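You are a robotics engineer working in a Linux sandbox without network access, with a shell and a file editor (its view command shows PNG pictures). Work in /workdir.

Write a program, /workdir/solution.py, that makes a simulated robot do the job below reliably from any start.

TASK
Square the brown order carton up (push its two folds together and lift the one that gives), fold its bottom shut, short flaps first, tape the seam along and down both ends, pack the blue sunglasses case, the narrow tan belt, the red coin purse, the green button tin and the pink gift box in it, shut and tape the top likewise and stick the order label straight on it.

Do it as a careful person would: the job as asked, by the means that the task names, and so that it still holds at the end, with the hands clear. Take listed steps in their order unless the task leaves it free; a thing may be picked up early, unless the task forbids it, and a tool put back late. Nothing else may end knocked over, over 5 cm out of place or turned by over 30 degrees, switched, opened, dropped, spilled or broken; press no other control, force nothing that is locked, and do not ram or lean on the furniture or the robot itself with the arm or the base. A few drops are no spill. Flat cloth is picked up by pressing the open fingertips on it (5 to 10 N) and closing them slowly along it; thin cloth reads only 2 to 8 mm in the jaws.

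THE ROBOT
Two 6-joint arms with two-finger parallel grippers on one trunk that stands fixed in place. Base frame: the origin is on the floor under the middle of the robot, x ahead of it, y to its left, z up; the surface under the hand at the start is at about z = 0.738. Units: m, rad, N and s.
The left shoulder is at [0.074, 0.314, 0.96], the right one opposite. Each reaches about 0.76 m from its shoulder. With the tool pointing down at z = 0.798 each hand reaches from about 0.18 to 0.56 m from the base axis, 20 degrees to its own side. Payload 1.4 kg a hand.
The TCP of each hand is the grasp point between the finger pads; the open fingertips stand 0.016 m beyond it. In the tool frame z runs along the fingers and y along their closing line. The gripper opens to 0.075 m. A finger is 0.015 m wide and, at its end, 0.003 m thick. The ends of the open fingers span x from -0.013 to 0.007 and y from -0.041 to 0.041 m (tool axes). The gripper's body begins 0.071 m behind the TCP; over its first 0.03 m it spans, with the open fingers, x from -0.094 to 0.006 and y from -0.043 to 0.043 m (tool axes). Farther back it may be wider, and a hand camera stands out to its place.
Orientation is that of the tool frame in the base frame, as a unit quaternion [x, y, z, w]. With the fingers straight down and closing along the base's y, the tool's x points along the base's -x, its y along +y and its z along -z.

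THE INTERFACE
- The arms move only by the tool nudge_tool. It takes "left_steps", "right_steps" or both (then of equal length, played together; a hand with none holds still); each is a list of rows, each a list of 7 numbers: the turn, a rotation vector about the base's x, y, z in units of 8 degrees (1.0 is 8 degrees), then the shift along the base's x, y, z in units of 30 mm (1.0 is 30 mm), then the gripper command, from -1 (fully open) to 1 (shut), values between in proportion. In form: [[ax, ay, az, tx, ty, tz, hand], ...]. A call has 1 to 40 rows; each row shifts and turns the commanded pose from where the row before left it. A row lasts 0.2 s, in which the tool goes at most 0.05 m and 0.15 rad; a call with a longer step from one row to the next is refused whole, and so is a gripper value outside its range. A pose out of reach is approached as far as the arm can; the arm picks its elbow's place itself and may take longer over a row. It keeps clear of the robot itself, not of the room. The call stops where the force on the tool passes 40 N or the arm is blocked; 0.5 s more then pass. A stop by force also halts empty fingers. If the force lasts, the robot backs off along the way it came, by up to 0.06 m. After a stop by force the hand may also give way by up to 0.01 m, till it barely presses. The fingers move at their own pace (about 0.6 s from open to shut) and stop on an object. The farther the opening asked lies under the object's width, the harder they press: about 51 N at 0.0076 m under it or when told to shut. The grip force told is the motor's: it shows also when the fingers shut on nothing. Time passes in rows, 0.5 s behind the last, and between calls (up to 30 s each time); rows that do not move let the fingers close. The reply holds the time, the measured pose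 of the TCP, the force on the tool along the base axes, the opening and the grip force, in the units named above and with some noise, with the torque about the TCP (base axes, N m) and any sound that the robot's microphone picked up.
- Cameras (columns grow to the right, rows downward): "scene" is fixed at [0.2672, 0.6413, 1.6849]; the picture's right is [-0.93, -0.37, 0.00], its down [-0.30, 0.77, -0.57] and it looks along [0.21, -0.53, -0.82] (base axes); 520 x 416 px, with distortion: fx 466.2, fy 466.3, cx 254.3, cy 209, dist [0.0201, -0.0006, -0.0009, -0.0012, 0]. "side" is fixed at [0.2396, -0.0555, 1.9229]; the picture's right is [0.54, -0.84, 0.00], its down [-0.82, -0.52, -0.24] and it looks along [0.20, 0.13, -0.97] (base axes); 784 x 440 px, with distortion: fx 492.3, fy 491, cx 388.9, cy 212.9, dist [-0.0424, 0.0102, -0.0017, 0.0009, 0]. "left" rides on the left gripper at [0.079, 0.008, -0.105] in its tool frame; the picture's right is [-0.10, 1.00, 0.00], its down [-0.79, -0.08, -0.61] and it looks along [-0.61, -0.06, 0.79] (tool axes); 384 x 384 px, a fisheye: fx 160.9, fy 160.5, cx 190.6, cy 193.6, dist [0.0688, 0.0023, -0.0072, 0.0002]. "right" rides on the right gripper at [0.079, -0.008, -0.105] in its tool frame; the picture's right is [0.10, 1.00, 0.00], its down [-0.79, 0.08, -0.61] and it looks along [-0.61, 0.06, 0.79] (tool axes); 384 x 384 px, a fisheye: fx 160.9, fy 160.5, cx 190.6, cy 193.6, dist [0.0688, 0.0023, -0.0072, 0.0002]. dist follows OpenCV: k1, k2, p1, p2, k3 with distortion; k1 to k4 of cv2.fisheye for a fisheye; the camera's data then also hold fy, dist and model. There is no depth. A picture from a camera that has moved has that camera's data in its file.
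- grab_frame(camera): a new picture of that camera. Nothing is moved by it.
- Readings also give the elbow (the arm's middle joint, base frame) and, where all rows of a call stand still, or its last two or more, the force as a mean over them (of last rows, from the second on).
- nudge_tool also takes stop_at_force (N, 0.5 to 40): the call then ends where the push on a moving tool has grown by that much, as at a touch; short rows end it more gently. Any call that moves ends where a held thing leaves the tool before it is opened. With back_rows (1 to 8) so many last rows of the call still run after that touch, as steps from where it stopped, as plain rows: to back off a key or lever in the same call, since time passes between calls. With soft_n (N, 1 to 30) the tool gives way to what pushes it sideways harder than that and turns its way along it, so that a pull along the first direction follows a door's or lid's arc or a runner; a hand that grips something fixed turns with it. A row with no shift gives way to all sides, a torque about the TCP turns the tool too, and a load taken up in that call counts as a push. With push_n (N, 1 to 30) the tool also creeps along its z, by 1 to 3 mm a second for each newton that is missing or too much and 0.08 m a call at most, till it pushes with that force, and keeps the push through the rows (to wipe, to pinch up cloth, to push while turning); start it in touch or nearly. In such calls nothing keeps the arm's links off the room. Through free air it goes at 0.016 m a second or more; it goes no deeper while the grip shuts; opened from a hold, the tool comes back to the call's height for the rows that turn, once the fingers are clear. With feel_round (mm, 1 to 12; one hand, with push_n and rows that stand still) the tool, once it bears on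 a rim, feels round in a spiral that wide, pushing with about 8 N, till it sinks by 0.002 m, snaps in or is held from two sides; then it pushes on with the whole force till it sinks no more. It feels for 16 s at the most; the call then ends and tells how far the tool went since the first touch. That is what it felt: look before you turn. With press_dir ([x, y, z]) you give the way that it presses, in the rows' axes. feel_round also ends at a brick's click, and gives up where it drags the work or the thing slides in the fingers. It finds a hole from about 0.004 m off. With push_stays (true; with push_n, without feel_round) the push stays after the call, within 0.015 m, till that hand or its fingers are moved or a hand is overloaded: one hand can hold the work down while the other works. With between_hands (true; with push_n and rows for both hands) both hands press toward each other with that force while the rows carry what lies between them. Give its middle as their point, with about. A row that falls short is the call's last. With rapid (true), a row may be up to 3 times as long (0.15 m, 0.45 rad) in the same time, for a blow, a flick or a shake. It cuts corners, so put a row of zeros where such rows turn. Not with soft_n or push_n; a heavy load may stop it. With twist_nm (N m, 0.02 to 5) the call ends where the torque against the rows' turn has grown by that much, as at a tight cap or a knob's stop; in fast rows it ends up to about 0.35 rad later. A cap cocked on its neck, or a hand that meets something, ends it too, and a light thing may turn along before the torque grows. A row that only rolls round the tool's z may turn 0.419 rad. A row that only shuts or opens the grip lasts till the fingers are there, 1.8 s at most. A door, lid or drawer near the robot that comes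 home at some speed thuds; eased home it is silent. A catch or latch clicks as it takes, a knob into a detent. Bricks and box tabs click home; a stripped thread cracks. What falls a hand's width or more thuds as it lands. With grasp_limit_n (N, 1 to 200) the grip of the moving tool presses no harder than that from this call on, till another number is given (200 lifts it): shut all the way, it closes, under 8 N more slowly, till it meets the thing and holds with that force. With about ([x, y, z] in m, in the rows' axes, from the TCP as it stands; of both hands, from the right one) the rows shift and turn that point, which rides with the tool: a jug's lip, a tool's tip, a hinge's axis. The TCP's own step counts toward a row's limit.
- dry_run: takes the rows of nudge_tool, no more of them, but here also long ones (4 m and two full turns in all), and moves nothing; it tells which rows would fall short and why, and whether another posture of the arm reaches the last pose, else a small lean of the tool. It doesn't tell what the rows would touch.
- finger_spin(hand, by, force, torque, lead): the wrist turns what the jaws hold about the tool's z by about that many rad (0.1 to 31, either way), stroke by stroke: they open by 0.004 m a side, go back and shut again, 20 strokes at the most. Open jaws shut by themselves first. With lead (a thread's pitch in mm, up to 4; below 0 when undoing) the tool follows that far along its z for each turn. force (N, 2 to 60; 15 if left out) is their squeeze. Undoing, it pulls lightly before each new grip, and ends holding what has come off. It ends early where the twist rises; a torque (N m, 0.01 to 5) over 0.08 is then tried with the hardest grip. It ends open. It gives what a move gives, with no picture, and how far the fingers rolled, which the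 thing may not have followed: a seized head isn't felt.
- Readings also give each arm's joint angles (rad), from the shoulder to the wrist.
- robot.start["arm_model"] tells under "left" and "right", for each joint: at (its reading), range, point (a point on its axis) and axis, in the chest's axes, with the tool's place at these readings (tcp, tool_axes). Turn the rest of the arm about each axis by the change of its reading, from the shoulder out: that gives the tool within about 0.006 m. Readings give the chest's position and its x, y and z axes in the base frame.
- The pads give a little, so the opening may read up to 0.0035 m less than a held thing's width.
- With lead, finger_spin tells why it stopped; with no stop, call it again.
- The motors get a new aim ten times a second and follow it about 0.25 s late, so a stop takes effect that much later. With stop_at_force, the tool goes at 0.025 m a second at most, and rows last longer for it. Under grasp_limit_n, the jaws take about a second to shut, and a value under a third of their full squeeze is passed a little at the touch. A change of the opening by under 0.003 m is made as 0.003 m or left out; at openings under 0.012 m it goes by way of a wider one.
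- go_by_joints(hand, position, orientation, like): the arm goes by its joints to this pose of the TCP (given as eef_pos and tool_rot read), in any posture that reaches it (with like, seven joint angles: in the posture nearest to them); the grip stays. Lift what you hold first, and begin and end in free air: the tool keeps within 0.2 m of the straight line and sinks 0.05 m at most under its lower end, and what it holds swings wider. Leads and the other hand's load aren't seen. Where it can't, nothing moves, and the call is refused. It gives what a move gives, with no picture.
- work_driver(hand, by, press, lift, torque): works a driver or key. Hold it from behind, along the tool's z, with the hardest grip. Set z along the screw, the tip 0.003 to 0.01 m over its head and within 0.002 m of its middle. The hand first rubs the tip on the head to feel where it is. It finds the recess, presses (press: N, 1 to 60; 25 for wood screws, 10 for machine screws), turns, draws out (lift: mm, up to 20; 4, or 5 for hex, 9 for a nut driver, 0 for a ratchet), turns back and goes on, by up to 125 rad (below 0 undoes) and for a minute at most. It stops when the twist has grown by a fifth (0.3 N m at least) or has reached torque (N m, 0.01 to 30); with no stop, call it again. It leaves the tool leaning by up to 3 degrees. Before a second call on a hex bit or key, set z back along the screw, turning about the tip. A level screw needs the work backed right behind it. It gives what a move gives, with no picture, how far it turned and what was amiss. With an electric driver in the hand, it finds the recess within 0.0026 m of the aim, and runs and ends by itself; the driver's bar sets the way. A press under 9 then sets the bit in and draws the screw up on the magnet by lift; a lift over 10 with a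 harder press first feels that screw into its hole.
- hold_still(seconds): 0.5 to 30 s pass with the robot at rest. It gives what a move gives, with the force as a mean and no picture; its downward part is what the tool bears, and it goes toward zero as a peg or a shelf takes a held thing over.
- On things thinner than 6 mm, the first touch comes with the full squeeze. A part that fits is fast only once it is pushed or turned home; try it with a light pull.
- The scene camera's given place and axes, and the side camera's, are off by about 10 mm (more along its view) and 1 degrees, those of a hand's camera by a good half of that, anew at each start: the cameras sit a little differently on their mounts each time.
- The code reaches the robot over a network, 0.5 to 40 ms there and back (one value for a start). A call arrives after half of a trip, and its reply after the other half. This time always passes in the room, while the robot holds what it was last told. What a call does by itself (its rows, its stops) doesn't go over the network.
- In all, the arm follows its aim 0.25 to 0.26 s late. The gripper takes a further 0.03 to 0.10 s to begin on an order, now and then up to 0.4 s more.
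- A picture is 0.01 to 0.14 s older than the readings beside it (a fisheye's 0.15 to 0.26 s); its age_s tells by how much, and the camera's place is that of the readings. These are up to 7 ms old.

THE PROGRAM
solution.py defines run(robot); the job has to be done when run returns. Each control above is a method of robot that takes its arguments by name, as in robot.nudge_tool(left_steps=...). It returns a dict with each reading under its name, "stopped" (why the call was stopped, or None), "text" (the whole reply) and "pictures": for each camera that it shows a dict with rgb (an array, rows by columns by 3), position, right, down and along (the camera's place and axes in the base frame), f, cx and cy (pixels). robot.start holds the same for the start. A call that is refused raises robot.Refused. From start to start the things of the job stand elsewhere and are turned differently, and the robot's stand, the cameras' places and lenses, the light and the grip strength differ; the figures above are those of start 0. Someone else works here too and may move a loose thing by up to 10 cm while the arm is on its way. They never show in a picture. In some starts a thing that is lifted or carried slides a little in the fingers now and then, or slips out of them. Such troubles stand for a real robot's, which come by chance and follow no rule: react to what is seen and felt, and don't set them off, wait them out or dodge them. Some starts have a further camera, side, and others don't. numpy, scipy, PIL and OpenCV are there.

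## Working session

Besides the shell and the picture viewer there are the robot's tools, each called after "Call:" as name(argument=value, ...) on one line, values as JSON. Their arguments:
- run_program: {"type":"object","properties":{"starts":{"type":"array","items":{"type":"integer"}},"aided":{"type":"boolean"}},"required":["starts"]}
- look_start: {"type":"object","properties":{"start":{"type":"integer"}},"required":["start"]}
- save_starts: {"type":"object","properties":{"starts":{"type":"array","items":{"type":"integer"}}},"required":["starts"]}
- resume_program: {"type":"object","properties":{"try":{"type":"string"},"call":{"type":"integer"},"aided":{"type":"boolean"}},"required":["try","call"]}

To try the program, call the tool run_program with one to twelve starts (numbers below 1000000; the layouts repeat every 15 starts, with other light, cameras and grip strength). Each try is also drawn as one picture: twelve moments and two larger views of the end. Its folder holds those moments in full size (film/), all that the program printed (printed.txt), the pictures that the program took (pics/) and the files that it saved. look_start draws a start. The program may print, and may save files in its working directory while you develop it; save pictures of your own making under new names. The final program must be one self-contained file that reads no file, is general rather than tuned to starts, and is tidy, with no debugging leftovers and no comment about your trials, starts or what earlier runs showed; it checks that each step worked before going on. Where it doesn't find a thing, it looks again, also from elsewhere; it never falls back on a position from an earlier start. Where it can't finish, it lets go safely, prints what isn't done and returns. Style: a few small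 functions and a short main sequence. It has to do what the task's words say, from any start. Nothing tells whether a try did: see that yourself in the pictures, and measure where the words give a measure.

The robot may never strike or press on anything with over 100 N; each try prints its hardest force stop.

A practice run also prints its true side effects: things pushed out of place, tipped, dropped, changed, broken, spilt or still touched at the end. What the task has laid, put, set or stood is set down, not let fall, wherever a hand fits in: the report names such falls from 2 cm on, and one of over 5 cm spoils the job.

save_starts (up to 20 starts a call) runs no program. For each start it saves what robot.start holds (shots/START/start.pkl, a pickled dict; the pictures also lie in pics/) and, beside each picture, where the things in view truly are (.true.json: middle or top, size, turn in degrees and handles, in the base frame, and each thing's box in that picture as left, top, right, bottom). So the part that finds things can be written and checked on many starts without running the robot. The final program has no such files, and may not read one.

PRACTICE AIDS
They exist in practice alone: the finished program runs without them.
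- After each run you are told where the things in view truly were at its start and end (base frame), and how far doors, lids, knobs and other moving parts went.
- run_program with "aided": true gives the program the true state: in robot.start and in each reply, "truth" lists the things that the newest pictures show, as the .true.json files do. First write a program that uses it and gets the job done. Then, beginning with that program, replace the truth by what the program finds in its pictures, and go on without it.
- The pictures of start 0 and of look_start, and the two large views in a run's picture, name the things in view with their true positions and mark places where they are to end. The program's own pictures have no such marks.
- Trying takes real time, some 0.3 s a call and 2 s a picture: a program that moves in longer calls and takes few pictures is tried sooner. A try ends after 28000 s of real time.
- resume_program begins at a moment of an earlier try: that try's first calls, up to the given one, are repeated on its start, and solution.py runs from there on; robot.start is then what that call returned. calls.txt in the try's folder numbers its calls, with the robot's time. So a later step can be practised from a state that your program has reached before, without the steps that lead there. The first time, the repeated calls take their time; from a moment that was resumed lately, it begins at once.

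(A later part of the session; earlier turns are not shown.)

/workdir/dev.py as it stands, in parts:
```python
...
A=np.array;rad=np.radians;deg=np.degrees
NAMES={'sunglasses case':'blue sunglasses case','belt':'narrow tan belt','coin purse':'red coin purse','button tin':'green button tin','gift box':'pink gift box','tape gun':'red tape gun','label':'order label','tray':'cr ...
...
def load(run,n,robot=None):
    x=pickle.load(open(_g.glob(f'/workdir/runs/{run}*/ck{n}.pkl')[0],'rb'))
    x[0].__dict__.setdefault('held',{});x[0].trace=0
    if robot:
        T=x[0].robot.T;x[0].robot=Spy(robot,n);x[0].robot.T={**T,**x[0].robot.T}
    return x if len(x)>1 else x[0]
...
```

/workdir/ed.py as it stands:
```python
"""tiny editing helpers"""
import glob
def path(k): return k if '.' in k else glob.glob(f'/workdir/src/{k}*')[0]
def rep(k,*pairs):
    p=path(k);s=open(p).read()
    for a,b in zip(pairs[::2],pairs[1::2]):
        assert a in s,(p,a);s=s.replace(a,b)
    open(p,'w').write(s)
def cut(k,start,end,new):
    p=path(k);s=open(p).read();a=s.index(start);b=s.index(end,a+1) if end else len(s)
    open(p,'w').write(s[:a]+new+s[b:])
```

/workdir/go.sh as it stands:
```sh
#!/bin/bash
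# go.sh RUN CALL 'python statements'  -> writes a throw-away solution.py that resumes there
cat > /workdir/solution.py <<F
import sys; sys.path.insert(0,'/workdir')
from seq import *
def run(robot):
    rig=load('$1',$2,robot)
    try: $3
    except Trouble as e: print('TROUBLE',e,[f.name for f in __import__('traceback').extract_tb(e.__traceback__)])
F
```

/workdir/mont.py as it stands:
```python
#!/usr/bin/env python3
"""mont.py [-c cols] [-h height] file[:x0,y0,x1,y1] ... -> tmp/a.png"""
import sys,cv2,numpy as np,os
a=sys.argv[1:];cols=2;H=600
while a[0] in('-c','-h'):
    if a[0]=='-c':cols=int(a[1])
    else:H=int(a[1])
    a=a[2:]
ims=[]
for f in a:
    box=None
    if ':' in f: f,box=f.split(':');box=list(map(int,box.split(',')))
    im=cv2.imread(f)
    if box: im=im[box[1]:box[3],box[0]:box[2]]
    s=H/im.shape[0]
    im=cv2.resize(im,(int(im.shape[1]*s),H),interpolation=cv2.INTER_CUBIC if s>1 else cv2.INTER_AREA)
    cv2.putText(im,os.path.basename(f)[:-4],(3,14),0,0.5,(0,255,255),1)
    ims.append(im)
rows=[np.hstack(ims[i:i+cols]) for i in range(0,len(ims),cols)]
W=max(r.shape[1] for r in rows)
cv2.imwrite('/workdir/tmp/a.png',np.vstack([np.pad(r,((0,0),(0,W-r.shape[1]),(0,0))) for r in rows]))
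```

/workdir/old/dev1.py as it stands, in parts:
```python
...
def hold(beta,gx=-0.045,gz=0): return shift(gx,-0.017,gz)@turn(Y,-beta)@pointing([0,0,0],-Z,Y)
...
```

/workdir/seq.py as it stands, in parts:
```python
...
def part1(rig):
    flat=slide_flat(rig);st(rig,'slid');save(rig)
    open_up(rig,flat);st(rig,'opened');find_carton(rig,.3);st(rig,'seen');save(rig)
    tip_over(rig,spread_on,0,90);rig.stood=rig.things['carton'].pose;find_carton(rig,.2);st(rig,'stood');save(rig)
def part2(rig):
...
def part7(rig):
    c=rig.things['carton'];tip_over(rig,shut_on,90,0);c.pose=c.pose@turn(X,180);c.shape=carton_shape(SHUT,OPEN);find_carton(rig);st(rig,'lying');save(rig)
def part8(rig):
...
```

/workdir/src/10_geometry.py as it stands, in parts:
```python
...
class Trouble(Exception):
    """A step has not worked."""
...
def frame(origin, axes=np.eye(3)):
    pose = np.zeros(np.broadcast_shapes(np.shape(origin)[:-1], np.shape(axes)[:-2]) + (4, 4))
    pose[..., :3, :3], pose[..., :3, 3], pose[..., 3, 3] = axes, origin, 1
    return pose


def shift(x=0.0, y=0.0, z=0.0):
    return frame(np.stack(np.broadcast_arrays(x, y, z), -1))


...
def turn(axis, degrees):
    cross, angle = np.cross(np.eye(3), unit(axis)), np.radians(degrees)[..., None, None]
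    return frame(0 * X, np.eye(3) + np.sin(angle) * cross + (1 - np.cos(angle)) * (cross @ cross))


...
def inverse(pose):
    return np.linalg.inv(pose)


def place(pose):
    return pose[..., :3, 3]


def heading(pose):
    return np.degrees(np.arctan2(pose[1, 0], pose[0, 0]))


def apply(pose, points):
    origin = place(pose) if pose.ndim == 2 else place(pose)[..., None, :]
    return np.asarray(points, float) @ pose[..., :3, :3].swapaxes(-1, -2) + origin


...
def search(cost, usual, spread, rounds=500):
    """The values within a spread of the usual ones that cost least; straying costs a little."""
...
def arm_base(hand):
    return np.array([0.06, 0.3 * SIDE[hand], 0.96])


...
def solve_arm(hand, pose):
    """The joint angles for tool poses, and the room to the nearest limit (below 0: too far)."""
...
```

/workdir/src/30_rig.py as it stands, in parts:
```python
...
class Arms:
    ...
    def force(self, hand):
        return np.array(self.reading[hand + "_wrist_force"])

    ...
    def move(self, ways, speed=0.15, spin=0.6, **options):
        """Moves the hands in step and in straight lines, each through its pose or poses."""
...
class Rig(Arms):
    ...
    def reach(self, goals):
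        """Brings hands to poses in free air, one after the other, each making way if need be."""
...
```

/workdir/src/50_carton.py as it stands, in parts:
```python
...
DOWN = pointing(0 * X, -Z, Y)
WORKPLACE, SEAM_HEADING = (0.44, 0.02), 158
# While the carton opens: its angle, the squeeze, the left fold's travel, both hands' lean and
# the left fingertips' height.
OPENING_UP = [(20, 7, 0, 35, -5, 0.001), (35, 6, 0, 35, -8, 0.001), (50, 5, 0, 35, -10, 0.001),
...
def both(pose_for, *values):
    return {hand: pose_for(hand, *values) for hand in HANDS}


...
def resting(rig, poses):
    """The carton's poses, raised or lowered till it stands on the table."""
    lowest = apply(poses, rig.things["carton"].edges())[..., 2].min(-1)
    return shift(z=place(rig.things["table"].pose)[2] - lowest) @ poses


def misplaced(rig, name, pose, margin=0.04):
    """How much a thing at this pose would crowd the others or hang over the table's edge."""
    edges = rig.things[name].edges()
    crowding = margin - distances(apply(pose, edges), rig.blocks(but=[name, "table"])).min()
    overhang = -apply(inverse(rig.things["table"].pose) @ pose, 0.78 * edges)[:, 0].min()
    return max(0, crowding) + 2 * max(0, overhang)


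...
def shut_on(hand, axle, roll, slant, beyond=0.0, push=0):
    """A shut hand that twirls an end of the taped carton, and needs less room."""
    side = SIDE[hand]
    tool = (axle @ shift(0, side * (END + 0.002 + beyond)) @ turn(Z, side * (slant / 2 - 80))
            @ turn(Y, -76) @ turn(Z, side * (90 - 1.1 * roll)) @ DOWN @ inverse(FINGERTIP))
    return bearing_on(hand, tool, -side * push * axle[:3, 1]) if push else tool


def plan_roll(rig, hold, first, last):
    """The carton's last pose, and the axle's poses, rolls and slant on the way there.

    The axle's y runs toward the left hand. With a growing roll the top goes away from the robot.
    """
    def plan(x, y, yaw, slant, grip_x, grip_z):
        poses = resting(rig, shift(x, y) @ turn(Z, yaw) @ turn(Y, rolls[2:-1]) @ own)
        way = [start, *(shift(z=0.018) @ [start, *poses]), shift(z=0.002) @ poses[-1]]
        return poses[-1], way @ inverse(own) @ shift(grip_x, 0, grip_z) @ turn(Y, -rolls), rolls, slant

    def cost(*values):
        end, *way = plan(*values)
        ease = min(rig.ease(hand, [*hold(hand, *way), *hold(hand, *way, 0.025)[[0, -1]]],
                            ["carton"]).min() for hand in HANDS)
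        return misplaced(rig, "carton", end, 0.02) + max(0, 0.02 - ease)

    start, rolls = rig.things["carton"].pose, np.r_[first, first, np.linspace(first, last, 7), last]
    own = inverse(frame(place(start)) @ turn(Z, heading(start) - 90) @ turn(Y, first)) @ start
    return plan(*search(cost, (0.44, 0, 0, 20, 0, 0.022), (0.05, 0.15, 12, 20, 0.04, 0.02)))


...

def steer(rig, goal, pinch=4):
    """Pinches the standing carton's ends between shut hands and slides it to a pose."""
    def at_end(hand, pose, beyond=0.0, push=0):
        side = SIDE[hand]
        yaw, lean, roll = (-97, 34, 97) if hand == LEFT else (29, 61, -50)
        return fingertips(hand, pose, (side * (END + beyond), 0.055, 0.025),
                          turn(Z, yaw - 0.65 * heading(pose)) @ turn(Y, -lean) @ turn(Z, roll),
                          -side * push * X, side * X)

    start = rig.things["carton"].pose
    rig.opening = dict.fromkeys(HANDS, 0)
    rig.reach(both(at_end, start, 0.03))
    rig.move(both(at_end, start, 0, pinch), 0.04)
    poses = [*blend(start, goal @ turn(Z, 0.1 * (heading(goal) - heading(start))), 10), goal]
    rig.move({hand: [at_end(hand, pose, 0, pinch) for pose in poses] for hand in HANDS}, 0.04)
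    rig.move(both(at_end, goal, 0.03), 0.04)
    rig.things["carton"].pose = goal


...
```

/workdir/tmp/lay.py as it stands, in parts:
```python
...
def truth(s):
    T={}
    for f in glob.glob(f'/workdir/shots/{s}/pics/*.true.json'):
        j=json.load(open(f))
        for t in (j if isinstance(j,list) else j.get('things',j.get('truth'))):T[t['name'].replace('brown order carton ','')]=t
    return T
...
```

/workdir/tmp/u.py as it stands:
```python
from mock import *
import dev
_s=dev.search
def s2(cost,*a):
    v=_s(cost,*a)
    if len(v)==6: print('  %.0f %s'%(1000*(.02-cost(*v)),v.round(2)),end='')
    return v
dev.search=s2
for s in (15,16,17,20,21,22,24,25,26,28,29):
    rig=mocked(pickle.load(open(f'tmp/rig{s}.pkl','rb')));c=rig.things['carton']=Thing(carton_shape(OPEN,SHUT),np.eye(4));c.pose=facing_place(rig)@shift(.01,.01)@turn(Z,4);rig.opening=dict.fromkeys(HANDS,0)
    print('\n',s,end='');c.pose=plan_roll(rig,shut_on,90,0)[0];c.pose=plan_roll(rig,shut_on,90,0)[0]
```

Call:
resume_program(try="066_start17", call=248, aided=true)

```text
start 17: the program ran to its end; ended at 548 s after 41 calls; force stops 0; side effects: none; picture: runs/075_start17/film.png
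truly, at the start (base frame, m): brown order carton middle [0.393, 0.117, 0.738], turned -79.0 degrees; blue sunglasses case middle [0.454, 0.428, 0.757], turned 132.0 degrees; brown order carton inside top [0.349, 0.109, 0.824], turned -79.0 degrees; narrow tan belt middle [0.422, 0.337, 0.754], turned 129.0 degrees; red coin purse middle [0.495, 0.513, 0.752], turned 134.0 degrees; green button tin middle [0.359, 0.415, 0.751], turned 149.0 degrees; pink gift box middle [0.555, 0.439, 0.755], turned 123.0 degrees; order label middle [0.429, -0.47, 0.811], turned -97.0 degrees; brown order carton back bottom flap middle [0.332, -0.067, 0.747], turned to 0.0 degrees (shut 90.0, open 0.0); brown order carton front bottom flap middle [0.301, 0.099, 0.738], turned to 0.0 degrees (shut 90.0, open 0.0); brown order carton left bottom flap middle [0.298, 0.135, 0.744], turned to 0.0 degrees (shut 90.0, open 0.0); brown order carton back wall middle [0.425, -0.05, 0.747], turned to 178.0 degrees (shut 90.0, open 0.0); brown order carton left wall middle [0.387, 0.151, 0.744], turned to 2.0 degrees (shut 90.0, open 0.0); brown order carton back top flap middle [0.517, -0.033, 0.747], turned to 0.0 degrees (shut 90.0, open 0.0); brown order carton front top flap middle [0.486, 0.134, 0.738], turned to 0.0 degrees (shut 90.0, open 0.0); brown order carton left top flap middle [0.475, 0.168, 0.744], turned to 0.0 degrees (shut 90.0, open 0.0)
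truly, at the end (base frame, m): brown order carton middle [0.473, 0.038, 0.911], turned -86.0 degrees; blue sunglasses case middle [0.454, 0.428, 0.757], turned 132.0 degrees; brown order carton inside top [0.517, 0.041, 0.824], turned -86.0 degrees; narrow tan belt middle [0.422, 0.337, 0.754], turned 129.0 degrees; red coin purse middle [0.495, 0.513, 0.752], turned 134.0 degrees; green button tin middle [0.359, 0.415, 0.751], turned 149.0 degrees; pink gift box middle [0.555, 0.439, 0.755], turned 123.0 degrees; order label middle [0.429, -0.47, 0.811], turned -97.0 degrees; brown order carton left top flap middle [0.376, 0.15, 0.824], turned to 1.4 degrees (shut 90.0, open 0.0); brown order carton right top flap middle [0.391, -0.091, 0.824], turned to 1.3 degrees (shut 90.0, open 0.0); brown order carton left wall middle [0.465, 0.157, 0.824], turned to 87.8 degrees (shut 90.0, open 0.0); brown order carton front top flap middle [0.379, 0.032, 0.911], turned to 0.4 degrees (shut 90.0, open 0.0); brown order carton right wall middle [0.481, -0.087, 0.824], turned to 87.8 degrees (shut 90.0, open 0.0); brown order carton left bottom flap middle [0.515, 0.116, 0.826], turned to 90.0 degrees (shut 90.0, open 0.0); brown order carton front bottom flap middle [0.523, 0.041, 0.868], turned to 90.2 degrees (shut 90.0, open 0.0); red tape gun middle [0.409, -0.326, 0.765], turned -3.0 degrees
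truly, parts that move: brown order carton back bottom flap turns from 90 (shut) to 0 (open) degrees: 0 at the start, 0 to 90.3 on the way, 90.3 at the end; brown order carton front bottom flap turns from 90 (shut) to 0 (open) degrees: 0 at the start, 0 to 90.3 on the way, 90.2 at the end; brown order carton left bottom flap turns from 90 (shut) to 0 (open) degrees: 0 at the start, 0 to 92.5 on the way, 90 at the end; brown order carton back wall turns from 90 (shut) to 0 (open) degrees: 178 at the start, 92.2 to 178 on the way, 92.2 at the end; brown order carton left wall turns from 90 (shut) to 0 (open) degrees: 2 at the start, 2 to 87.8 on the way, 87.8 at the end; brown order carton back top flap turns from 90 (shut) to 0 (open) degrees: 0 at the start, 0 to 2 on the way, 1.2 at the end; brown order carton front top flap turns from 90 (shut) to 0 (open) degrees: 0 at the start, 0 to 0.4 on the way, 0.4 at the end; brown order carton left top flap turns from 90 (shut) to 0 (open) degrees: 0 at the start, 0 to 9 on the way, 1.4 at the end
ip_over L[-2  6  0] R[ 3 -5 -2] |  [0.368, -0.001, 0.883] -90.0 89 
255 tip_over L[-1  5 -2] R[ 0 -5 -3] |  [0.358, -0.002, 0.928] -89.0 103 
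256 tip_over L[1 5 0] R[ 0 -4 -2] |  [0.354, -0.003, 0.931] -89.0 99 
257 tip_over L[ 0  7 -1] R[ 0 -6  0] |  [0.347, -0.004, 0.95] -89.0 110 
258 tip_over L[-1  7 -1] R[-1 -8  0] |  [0.347, -0.003, 0.958] -89.0 124 
259 tip_over L[ 0 10  2] R[  1 -10   3] |  [0.349, -0.003, 0.948] -89.0 132 
260 tip_over L[-2  8  0] R[  0 -10   1] |  [0.371, -0.002, 0.945] -89.0 159 
261 tip_over L[0 7 1] R[-1 -7  1] |  [0.382, -0.002, 0.934] -89.0 167 
262 tip_over L[ 0 -2 -1] R[-1  1  1] |  [0.414, -0.006, 0.911] -87.0 180 
263 _go2 L[ 0  0 -1] R[-1  0  0] |  [0.414, -0.006, 0.911] -87.0 180 
266 _go2 L[ 0 -1 -2] R[-1  2  0] |  [0.414, -0.006, 0.911] -87.0 180 
  see 268 carton 0.69  [ 0.331 -0.021] 90  moved 110 err [-75  -3   0] [ 0.5  0.  -1.4]
268 lying L[ 1 -1 -1] R[0 2 0] |  [0.414, -0.006, 0.911] -87.0 180 
CK 268 t=507
269 _go2 L[1 0 1] R[ 0  0 -1] |  [0.414, -0.006, 0.911] -87.0 180 
270 _go2 L[0 1 2] R[ 0  0 -2] |  [0.414, -0.006, 0.911] -87.0 180 
271 tip_over L[-1  5  1] R[ 0 -6  4] | ltf=3 rtf=5 [0.42, -0.011, 0.911] -87.0 180 
272 tip_over L[-1  5 -4] R[ 2 -5 -2] | ltf=3 rtf=5 [0.423, -0.011, 0.916] -87.0 172 
273 tip_over L[-2  5  0] R[-2 -6  0] | ltf=3 rtf=5 [0.536, 0.037, 0.917] -87.0 170 
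274 tip_over L[ 2  4 -2] R[ 0 -4 -1] | ltf=3 rtf=5 [0.529, 0.037, 0.919] -87.0 160 
275 tip_over L[-1  6 -1] R[ 0 -4 -1] | ltf=3 rtf=5 [0.529, 0.037, 0.919] -87.0 160 
276 tip_over L[ 0  4 -1] R[ 3 -4 -2] | ltf=3 rtf=4 [0.52, 0.037, 0.914] -87.0 151 
277 tip_over L[-1  7  0] R[ 1 -7 -2] | ltf=3 rtf=4 [0.52, 0.037, 0.914] -87.0 151 
278 tip_over L[-1  7  2] R[ 0 -6  3] | ltf=4 rtf=5 [0.509, 0.037, 0.915] -87.0 153 
279 tip_over L[-1  8  1] R[ 0 -8  1] | ltf=6 rtf=8 [0.492, 0.037, 0.918] -86.0 165 
280 tip_over L[ 1 10  2] R[ -1 -10   3] | ltf=6 rtf=8 [0.473, 0.035, 0.913] -87.0 178 
281 tip_over L[ 0 10  6] R[ -1 -13  12] | ltf=9 rtf=12 [0.467, 0.036, 0.912] -87.0 179 
282 tip_over L[0 7 4] R[ 0 -7  6] | btf=2 ltf=8 rtf=10 [0.467, 0.038, 0.913] -86.0 178 
283 tip_over L[-1 -1 -2] R[ 0  0 -1] |  [0.473, 0.038, 0.911] -86.0 180 
284 _go2 L[0 0 1] R[-1  1 -2] |  [0.473, 0.038, 0.911] -86.0 180 
287 _go2 L[-1  0  0] R[ 2 -1 -1] |  [0.473, 0.038, 0.911] -86.0 180 
  see 289 carton 0.74  [0.418 0.018] 91  moved 25 err [-48  -6 -36] [  3.2 -89.9  -0.5]
289 upright L[ 0 -1 -1] R[ 2  0 -1] |  [0.473, 0.038, 0.911] -86.0 180 
CK 289 t=548
```

```bash
cd /workdir && cat > tmp/e.py <<'E'
from ed import *
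rep('50','side * (90 - 1.1 * roll)','side * (1.1 * roll - 10)')
cut('50','def plan_roll','def steer','''def plan_roll(rig, hold):
    """The carton's last pose, the poses of the axle between the hands, and their slant."""
    def plan(x, y, yaw, slant, grip_x, grip_z):
        poses = resting(rig, shift(x, y) @ turn(Z, yaw) @ turn(Y, ROLLS[2:-1]) @ own)
        way = [start, *(shift(z=0.018) @ [start, *poses]), shift(z=0.002) @ poses[-1]]
        grip = frame(end_wall * (grip_x, 0, grip_z))
        return poses[-1], way @ inverse(own) @ grip @ turn(Y, -ROLLS), slant

    def cost(*values):
        end, axles, slant = plan(*values)
        ease = min(rig.ease(hand, [*hold(hand, axles, ROLLS, slant),
                                   *hold(hand, axles, ROLLS, slant, 0.025)[[0, -1]]],
                            ["carton"]).min() for hand in HANDS)
        return misplaced(rig, "carton", end, 0.02) + max(0, 0.02 - ease)

    start = rig.things["carton"].pose
    own = inverse(frame(place(start)) @ turn(Z, heading(start) - 90)) @ start
    end_wall = abs(own[:3, :3]) @ (0, 0.065, 0.04) - rig.opening[LEFT] / 2
    return plan(*search(cost, (0.44, 0, 0, 20, 0, 0.55), (0.05, 0.15, 12, 20, 1, 0.45)))


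def tip_over(rig, hold):
    """Squeezes the carton's ends between both hands and rolls it a quarter turn, top away."""
    rig.opening = dict.fromkeys(HANDS, 0.055 * (hold is spread_on))
    end, axles, slant = plan_roll(rig, hold)
    rig.reach(both(hold, axles[0], 0, slant, 0.025))
    beyond = 0.0
    for axle, roll in zip(axles, ROLLS):
        squeeze = 0
        while squeeze < 4.5:
            if beyond < -0.015:
                raise Trouble("the carton is not between the hands")
            rig.move(both(hold, axle, roll, slant, beyond, 7), 0.07)
            squeeze = (rig.force(LEFT) - rig.force(RIGHT))[1] / 2
            beyond += 0.0004 * (squeeze - 7)
    rig.move(both(hold, axles[-1], 90, slant, 0.025), 0.04)
    rig.things["carton"].pose = end


''')
rep('50','WORKPLACE, SEAM_HEADING = (0.44, 0.02), 158\n','WORKPLACE, SEAM_HEADING = (0.44, 0.02), 158\nROLLS = np.r_[0, 0, 0:91:15, 90]\n')
rep('seq.py','spread_on,0,90','spread_on','shut_on,90,0','shut_on')
rep('tmp/u.py','shut_on,90,0','shut_on')
E
./py tmp/e.py; ./py tmp/u.py; ./go.sh 066_start17 248 'rig.trace=2;part7(rig);part8(rig)'
```

```text
 15  20 [ 0.44  0.   -0.3  19.23 -0.04  0.55]  20 [ 0.43  0.03  1.42 23.99 -0.07  0.48]
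 16  20 [ 0.44  0.    0.   20.    0.    0.55]  20 [ 0.44 -0.05  0.22 20.06 -0.25  0.45]
 17  20 [ 0.44  0.01  0.27 19.93 -0.01  0.55]  20 [ 0.44  0.    0.31 33.56 -0.94  0.8 ]
 20  20 [ 0.44  0.01  0.07 20.54 -0.03  0.56]  20 [ 0.44  0.02 -0.   21.45 -0.59  0.67]
 21  20 [ 0.44  0.04 -0.99 20.79  0.01  0.56]  20 [ 0.43  0.04 -1.53 30.37 -0.74  0.68]
 22  20 [ 0.44  0.01 -0.18 19.35 -0.09  0.52]  20 [ 0.43  0.05  3.27 19.45 -0.49  0.76]
 24  20 [ 0.44 -0.    0.54 19.24 -0.12  0.53]  20 [ 0.45  0.07  1.74 21.85 -0.6   0.84]
 25  20 [ 0.44  0.   -0.   19.29 -0.11  0.55]  20 [ 0.44  0.07  1.22 26.44 -0.77  0.84]
 26  20 [ 0.45  0.   -0.14 20.58 -0.06  0.56]  20 [ 0.43 -0.02 -1.88 28.03 -0.88  0.77]
 28  20 [ 0.47  0.01 -1.27 21.56 -0.08  0.52]  20 [ 0.43 -0.   -3.99 30.54 -0.67  0.83]
 29  20 [ 0.44  0.    0.   20.    0.    0.55]  20 [ 0.44  0.    0.41 21.13 -0.59  0.76]
```

Call:
resume_program(try="066_start17", call=248, aided=true)

```text
start 17: the program ran to its end; ended at 542 s after 40 calls; force stops 0; side effects: none; picture: runs/076_start17/film.png
truly, at the start (base frame, m): brown order carton middle [0.393, 0.117, 0.738], turned -79.0 degrees; blue sunglasses case middle [0.454, 0.428, 0.757], turned 132.0 degrees; brown order carton inside top [0.349, 0.109, 0.824], turned -79.0 degrees; narrow tan belt middle [0.422, 0.337, 0.754], turned 129.0 degrees; red coin purse middle [0.495, 0.513, 0.752], turned 134.0 degrees; green button tin middle [0.359, 0.415, 0.751], turned 149.0 degrees; pink gift box middle [0.555, 0.439, 0.755], turned 123.0 degrees; order label middle [0.429, -0.47, 0.811], turned -97.0 degrees; brown order carton back bottom flap middle [0.332, -0.067, 0.747], turned to 0.0 degrees (shut 90.0, open 0.0); brown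 order carton front bottom flap middle [0.301, 0.099, 0.738], turned to 0.0 degrees (shut 90.0, open 0.0); brown order carton left bottom flap middle [0.298, 0.135, 0.744], turned to 0.0 degrees (shut 90.0, open 0.0); brown order carton back wall middle [0.425, -0.05, 0.747], turned to 178.0 degrees (shut 90.0, open 0.0); brown order carton left wall middle [0.387, 0.151, 0.744], turned to 2.0 degrees (shut 90.0, open 0.0); brown order carton back top flap middle [0.517, -0.033, 0.747], turned to 0.0 degrees (shut 90.0, open 0.0); brown order carton front top flap middle [0.486, 0.134, 0.738], turned to 0.0 degrees (shut 90.0, open 0.0); brown order carton left top flap middle [0.475, 0.168, 0.744], turned to 0.0 degrees (shut 90.0, open 0.0)
truly, at the end (base frame, m): brown order carton middle [0.524, 0.021, 0.788], turned -88.0 degrees; blue sunglasses case middle [0.454, 0.428, 0.757], turned 132.0 degrees; brown order carton inside top [0.438, 0.018, 0.744], turned -88.0 degrees; narrow tan belt middle [0.422, 0.337, 0.754], turned 129.0 degrees; red coin purse middle [0.495, 0.513, 0.752], turned 134.0 degrees; green button tin middle [0.359, 0.415, 0.751], turned 149.0 degrees; pink gift box middle [0.555, 0.439, 0.755], turned 123.0 degrees; order label middle [0.429, -0.47, 0.811], turned -97.0 degrees; brown order carton left top flap middle [0.434, 0.136, 0.878], turned to -0.0 degrees (shut 90.0, open 0.0); brown order carton right top flap middle [0.441, -0.107, 0.878], turned to 0.0 degrees (shut 90.0, open 0.0); brown order carton left wall middle [0.434, 0.136, 0.788], turned to 87.7 degrees (shut 90.0, open 0.0); brown order carton back top flap middle [0.352, 0.009, 0.882], turned to 0.8 degrees (shut 90.0, open 0.0); brown order carton right wall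 middle [0.441, -0.107, 0.788], turned to 87.7 degrees (shut 90.0, open 0.0); red tape gun middle [0.409, -0.326, 0.765], turned -3.0 degrees; brown order carton front top flap middle [0.524, 0.021, 0.882], turned to 0.2 degrees (shut 90.0, open 0.0); brown order carton left bottom flap middle [0.437, 0.093, 0.741], turned to 90.0 degrees (shut 90.0, open 0.0)
truly, parts that move: brown order carton back bottom flap turns from 90 (shut) to 0 (open) degrees: 0 at the start, 0 to 90.3 on the way, 90.2 at the end; brown order carton front bottom flap turns from 90 (shut) to 0 (open) degrees: 0 at the start, 0 to 90.3 on the way, 90.2 at the end; brown order carton left bottom flap turns from 90 (shut) to 0 (open) degrees: 0 at the start, 0 to 92.4 on the way, 90 at the end; brown order carton back wall turns from 90 (shut) to 0 (open) degrees: 178 at the start, 92.3 to 178 on the way, 92.3 at the end; brown order carton left wall turns from 90 (shut) to 0 (open) degrees: 2 at the start, 2 to 87.8 on the way, 87.7 at the end; brown order carton back top flap turns from 90 (shut) to 0 (open) degrees: 0 at the start, 0 to 0.8 on the way, 0.8 at the end; brown order carton front top flap turns from 90 (shut) to 0 (open) degrees: 0 at the start, 0 to 0.4 on the way, 0.2 at the end; brown order carton left top flap turns from 90 (shut) to 0 (open) degrees: 0 at the start, 0 to 0 on the way, -0 at the end
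3.0 90 
250 _go2 L[0 0 0] R[0 0 1] |  [0.37, 0.022, 0.872] -83.0 90 
251 tip_over L[-1  7  2] R[ 1 -6  1] |  [0.373, 0.019, 0.872] -83.0 90 
252 tip_over L[-1  4 -2] R[ 2 -4 -2] |  [0.371, 0.019, 0.888] -83.0 93 
253 tip_over L[ 0  6 -2] R[ 1 -6 -1] |  [0.372, 0.018, 0.889] -83.0 93 
254 tip_over L[-2  5 -1] R[ 2 -6 -1] |  [0.367, 0.013, 0.889] -89.0 93 
255 tip_over L[-1  4 -2] R[ 0 -6  0] |  [0.369, 0.011, 0.927] -89.0 108 
256 tip_over L[-2  5  0] R[-2 -5 -1] |  [0.376, 0.012, 0.953] -89.0 122 
257 tip_over L[-2  6  0] R[-1 -6  0] |  [0.387, 0.012, 0.964] -88.0 136 
258 tip_over L[-2  8  1] R[ 1 -8 -1] |  [0.402, 0.012, 0.961] -88.0 149 
259 tip_over L[0 7 1] R[-2 -7  0] |  [0.419, 0.012, 0.945] -88.0 161 
260 tip_over L[-2  9  1] R[-1 -9  0] |  [0.44, 0.014, 0.918] -88.0 177 
261 tip_over L[0 8 5] R[-1 -9  4] |  [0.443, 0.013, 0.911] -88.0 180 
262 tip_over L[1 0 0] R[2 0 1] |  [0.442, 0.013, 0.911] -88.0 180 
263 _go2 L[ 0 -1 -1] R[ 0  0 -1] |  [0.442, 0.013, 0.911] -88.0 180 
266 _go2 L[0 0 0] R[0 0 0] |  [0.442, 0.013, 0.911] -88.0 180 
  see 268 carton 0.84  [ 0.435 -0.001] 91  moved 7 err [ 1 -1 -1] [ 0.5  0.  -0. ]
268 lying L[0 0 0] R[ 1 -1  0] |  [0.442, 0.013, 0.911] -88.0 180 
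CK 268 t=508
269 _go2 L[0 1 2] R[ 2 -2 -1] |  [0.442, 0.013, 0.911] -88.0 180 
270 _go2 L[0 1 1] R[0 0 1] |  [0.442, 0.013, 0.911] -88.0 180 
271 tip_over L[0 6 2] R[ 1 -6  3] |  [0.447, 0.008, 0.911] -87.0 180 
272 tip_over L[-1  5 -3] R[ 1 -5 -3] |  [0.449, 0.008, 0.917] -88.0 171 
273 tip_over L[-2  5  0] R[ 0 -6  0] |  [0.453, 0.019, 0.917] -89.0 171 
274 tip_over L[ 0  5 -2] R[-2 -4 -1] |  [0.472, 0.02, 0.921] -89.0 155 
275 tip_over L[-1  6 -2] R[-1 -6  0] |  [0.473, 0.02, 0.921] -89.0 155 
276 tip_over L[-1  4 -1] R[ 0 -6  0] |  [0.488, 0.019, 0.916] -89.0 141 
277 tip_over L[-2  6  1] R[-2 -6  0] |  [0.504, 0.02, 0.9] -89.0 129 
278 tip_over L[-1  8 -2] R[-2 -9  1] |  [0.519, 0.02, 0.882] -88.0 123 
279 tip_over L[-1  8  1] R[-2 -8  2] |  [0.529, 0.021, 0.85] -88.0 113 
280 tip_over L[-3  9  1] R[ 0 -9  1] |  [0.532, 0.02, 0.807] -88.0 96 
281 tip_over L[-1  8  1] R[-1 -9  2] |  [0.528, 0.021, 0.788] -88.0 90 
282 tip_over L[ 1  0 -2] R[0 0 0] |  [0.524, 0.021, 0.788] -88.0 90 
283 _go2 L[ 0  0 -2] R[ 0  0 -1] |  [0.524, 0.021, 0.788] -88.0 90 
286 _go2 L[-1  0 -1] R[1 0 1] |  [0.524, 0.021, 0.788] -88.0 90 
  see 288 carton 0.81  [0.431 0.007] 91  moved 7 err [1 2 1] [ 0. -0. -1.]
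288 upright L[-1 -1 -1] R[0 1 0] |  [0.524, 0.021, 0.788] -88.0 90 
CK 288 t=542
```

```bash
cd /workdir && cat > tmp/u.py <<'E'
from dev import *
import json
ALL={}
for s in range(55):
    for f in _g.glob(f'shots/{s}/pics/*.true.json') if 0 else __import__('glob').glob(f'shots/{s}/**/*.true.json',recursive=True):
        d=json.load(open(f))
        for t in (d['things'] if isinstance(d,dict) else d): ALL.setdefault(s,{})[t['name']]=t
pickle.dump(ALL,open('tmp/all.pkl','wb'))
for n in GOODS: 
    S=A([T[NAMES[n]]['size'] for T in ALL.values() if NAMES[n] in T]);print(n,S.min(0),S.max(0))
known=set(NAMES.values())
for s in range(15,30):
    T=ALL[s];o=[]
    for n in GOODS:
        t=T.get(NAMES[n])
        if not t: o.append('-');continue
        p=A(t['centre']);r=p-arm_base(LEFT);L=np.arange(0,80)
        P=frame(p)@turn(np.cross(r,Z),L)@turn(Z,deg(np.arctan2(r[1],r[0])))@DOWN
        m=np.maximum(solve_arm(LEFT,P)[1],solve_arm(LEFT,P@turn(Z,180))[1])
        o.append('(%.2f,%.2f y%d L%d)'%(*p[:2],(t['yaw']-deg(np.arctan2(r[1],r[0]))+90)%180-90,(m>.12).argmax()))
    print(s,*o,[(k,t['centre'][:2],t['size']) for k,t in T.items() if k not in known and 'carton' not in k[:20].replace('carton leaflet','')])
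E
./py tmp/u.py
```

```text
sunglasses case [0.135 0.048 0.034] [0.135 0.048 0.034]
belt [0.056 0.056 0.028] [0.056 0.056 0.028]
coin purse [0.072 0.046 0.024] [0.072 0.046 0.024]
button tin [0.051 0.051 0.023] [0.051 0.051 0.023]
gift box [0.048 0.048 0.03 ] [0.048 0.048 0.03 ]
15 (0.59,0.38 y1 L14) (0.65,0.31 y6 L27) (0.54,0.47 y-6 L7) (0.55,0.30 y27 L3) (0.64,0.48 y-15 L29) []
16 (0.58,0.31 y53 L10) (0.48,0.33 y48 L0) (0.67,0.29 y57 L32) (0.55,0.40 y59 L5) (0.61,0.22 y54 L20) []
17 (0.45,0.43 y-65 L0) (0.42,0.34 y-56 L0) (0.49,0.51 y-72 L1) (0.36,0.41 y-52 L0) (0.56,0.44 y-72 L9) []
18 (0.56,0.34 y-50 L5) (0.59,0.43 y-62 L15) (0.52,0.25 y-37 L0) (0.65,0.35 y-34 L28) (0.46,0.32 y-58 L0) [('label feeder', [0.386, -0.569], [0.12, 0.118, 0.075])]
19 (0.52,0.51 y-79 L7) (0.56,0.59 y-88 L25) (0.47,0.43 y-70 L0) (0.62,0.51 y-58 L28) (0.42,0.51 y85 L0) []
20 (0.46,0.41 y10 L0) (0.38,0.47 y-4 L0) (0.53,0.35 y22 L0) (0.47,0.51 y16 L0) (0.44,0.31 y15 L0) []
21 (0.50,0.59 y-9 L12) (0.42,0.65 y-22 L6) (0.57,0.52 y2 L18) (0.52,0.68 y0 L28) (0.48,0.49 y-9 L0) []
22 (0.62,0.43 y-9 L23) (0.67,0.35 y-4 L32) (0.57,0.52 y-17 L19) (0.57,0.35 y15 L8) (0.67,0.52 y-24 L41) []
23 (0.59,0.46 y-17 L19) (0.55,0.54 y-30 L16) (0.63,0.37 y-6 L23) (0.65,0.54 y-5 L38) (0.53,0.38 y-19 L1) []
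24 (0.63,0.54 y62 L34) (0.72,0.58 y59 L63) (0.54,0.51 y63 L11) (0.70,0.48 y86 L47) (0.55,0.61 y44 L24) []
25 (0.42,0.55 y78 L0) (0.36,0.47 y80 L0) (0.48,0.62 y78 L12) (0.32,0.57 y85 L0) (0.52,0.53 y78 L8) []
26 (0.59,0.47 y-85 L19) (0.66,0.54 y87 L40) (0.53,0.40 y-78 L0) (0.69,0.45 y-64 L40) (0.50,0.49 y79 L0) []
27 (0.45,0.46 y-67 L0) (0.42,0.36 y-58 L0) (0.49,0.54 y-73 L4) (0.36,0.44 y-53 L0) (0.55,0.47 y-74 L10) [('label feeder', [0.416, -0.426], [0.12, 0.118, 0.075])]
28 (0.59,0.42 y87 L15) (0.51,0.36 y-89 L0) (0.67,0.47 y87 L37) (0.50,0.46 y-81 L0) (0.68,0.38 y84 L35) []
29 (0.50,0.28 y88 L0) (0.41,0.24 y-87 L0) (0.59,0.31 y87 L13) (0.43,0.34 y-83 L0) (0.58,0.21 y86 L12) [('label feeder', [0.496, -0.568], [0.12, 0.118, 0.075])]
```

```bash
cd /workdir && ./py -c "
import pickle;A=pickle.load(open('tmp/all.pkl','rb'))
for s in (15,17,22,24): print(A[s]['cream picking tray'])
print(A[17]['blue sunglasses case'],A[17]['narrow tan belt'])
from dev import *
for s in range(15,30):
    T=A_=pickle.load(open('tmp/all.pkl','rb'))[s];t=T['cream picking tray'];F=inverse(frame(t['centre'])@turn(Z,t['yaw']))
    if s%3==0: print(s,*['%s %d'%((apply(F,T[NAMES[n]]['centre'])[:2]*1000).round().astype(int),(T[NAMES[n]]['yaw']-t['yaw']+90)%180-90) for n in GOODS])
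"; ./py mont.py -c 2 -h 500 runs/076*/v/0285.png runs/076*/film/$(ls runs/076*/film | grep scene | tail -1):300,200,520,400
```

```text
Traceback (most recent call last):
  File "<string>", line 3, in <module>
    for s in (15,17,22,24): print(A[s]['cream picking tray'])
                                  ~~~~^^^^^^^^^^^^^^^^^^^^^^
KeyError: 'cream picking tray'
[ WARN:0@0.012] global loadsave.cpp:275 findDecoder imread_('runs/076*/film/'): can't open/read file: check file path/integrity
Traceback (most recent call last):
  File "/workdir/mont.py", line 14, in <module>
    if box: im=im[box[1]:box[3],box[0]:box[2]]
               ~~^^^^^^^^^^^^^^^^^^^^^^^^^^^^^
TypeError: 'NoneType' object is not subscriptable
```

View /workdir/tmp/a.png

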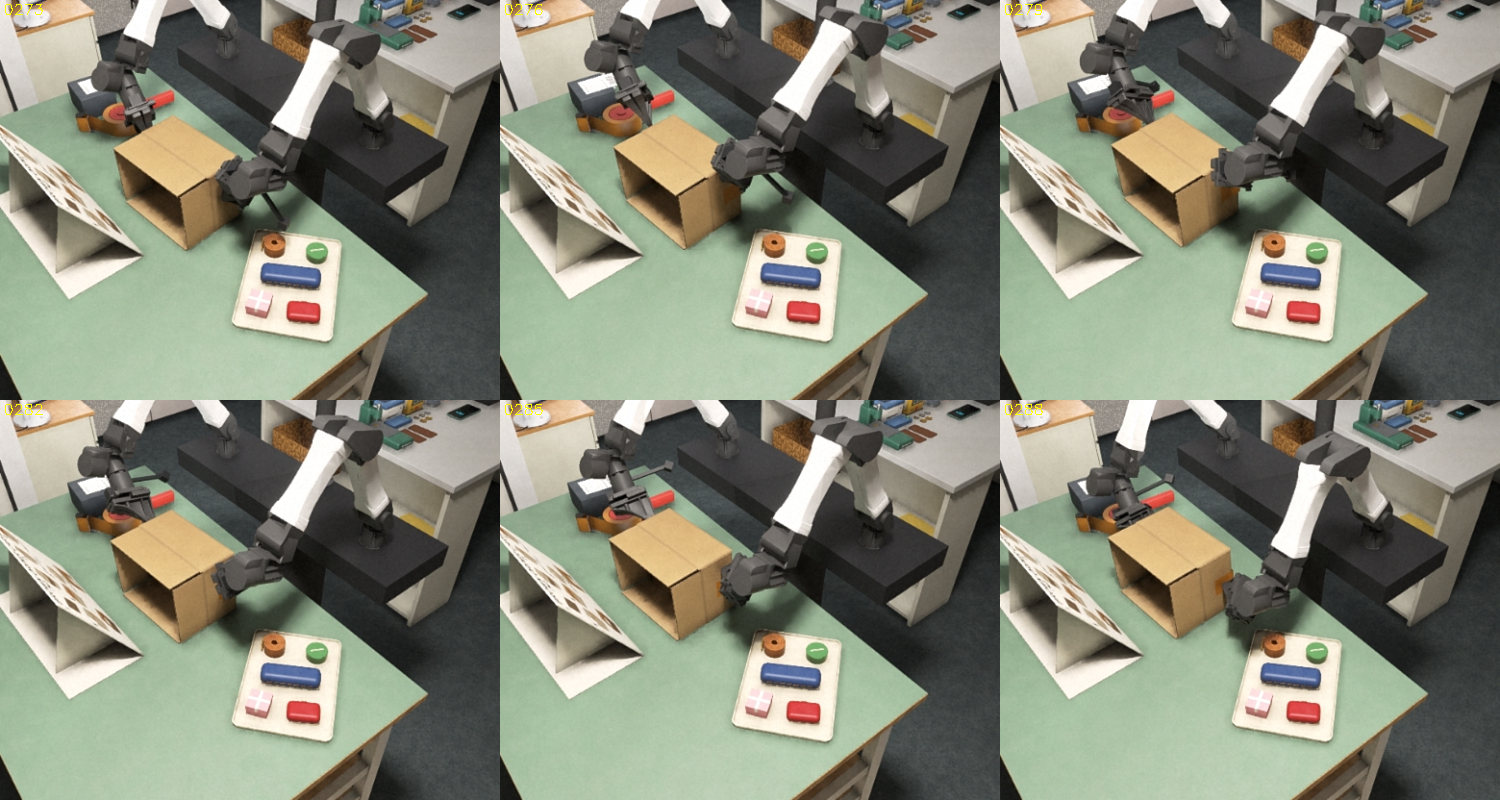

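```bash
cd /workdir && ./py -c "
from dev import *
AL=pickle.load(open('tmp/all.pkl','rb'))
print(collections.Counter(k for T in AL.values() for k in T if 'brown' not in k))
for s,T in AL.items():
    for k,t in T.items():
        if 'leaf' in k or 'wool' in k or ('tray' in k and s<12): print(s,t['name'],t.get('centre'),t.get('size'),t.get('yaw'),[x for x in t if x not in('name','centre','size','yaw','box')])
for s in (15,17,22,24,28):
    r=pickle.load(open(f'tmp/rig{s}.pkl','rb'));T=r.robot.T;F=inverse(r.things['tray'].pose)@r.gauge
    print(s,*['%s %d'%((apply(F,T[NAMES[n]]['centre'])[:2]*1000).round().astype(int),(T[NAMES[n]]['yaw']+heading(F)+90)%180-90) for n in GOODS],[k for k in T if 'brown' not in k and k not in NAMES.values()],T.get(NAMES['tray']))
"; sed -n 1,12p runs/002*/printed.txt | cut -c1-200
```

```text
Counter({'blue sunglasses case': 55, 'narrow tan belt': 55, 'red coin purse': 55, 'green button tin': 55, 'pink gift box': 55, 'order label': 55, 'cream picking tray': 18, 'red tape gun': 16, 'label feeder': 10})
2 cream picking tray [0.456, 0.43, 0.746] [0.21, 0.28, 0.012] 129.0 ['tilt', 'foot_top_z']
4 cream picking tray [0.519, 0.508, 0.745] [0.21, 0.28, 0.012] -58.0 ['tilt', 'foot_top_z']
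/workdir/runs/002_start12 ['.link', 'solution.py', 'printed.txt', 'pics']
time: 1.1
left_eef_pos: [0.1871, 0.6285, 0.9576]
left_tool_rot: [-0.002, 1.0, 0.004, -0.001]
left_wrist_force: [0.4, 0.3, 0.1]
left_wrist_torque: [-0.01, 0.01, 0.02]
left_finger_gap: 0.0749
left_gripper_force: 0.1
left_joint angles: [-1.089, 0.375, 0.0, 1.468, 1.292, 1.576, -1.084]
left_elbow: [0.1138, 0.4029, 1.2061]
right_eef_pos: [0.3168, -0.439, 0.9536]
right_tool_rot: [0.006, 1.0, -0.006, -0.001]Traceback (most recent call last):
  File "<string>", line 9, in <module>
    r=pickle.load(open(f'tmp/rig{s}.pkl','rb'));T=r.robot.T;F=inverse(r.things['tray'].pose)@r.gauge
                                                                                             ^^^^^^^
AttributeError: 'Rig' object has no attribute 'gauge'
```

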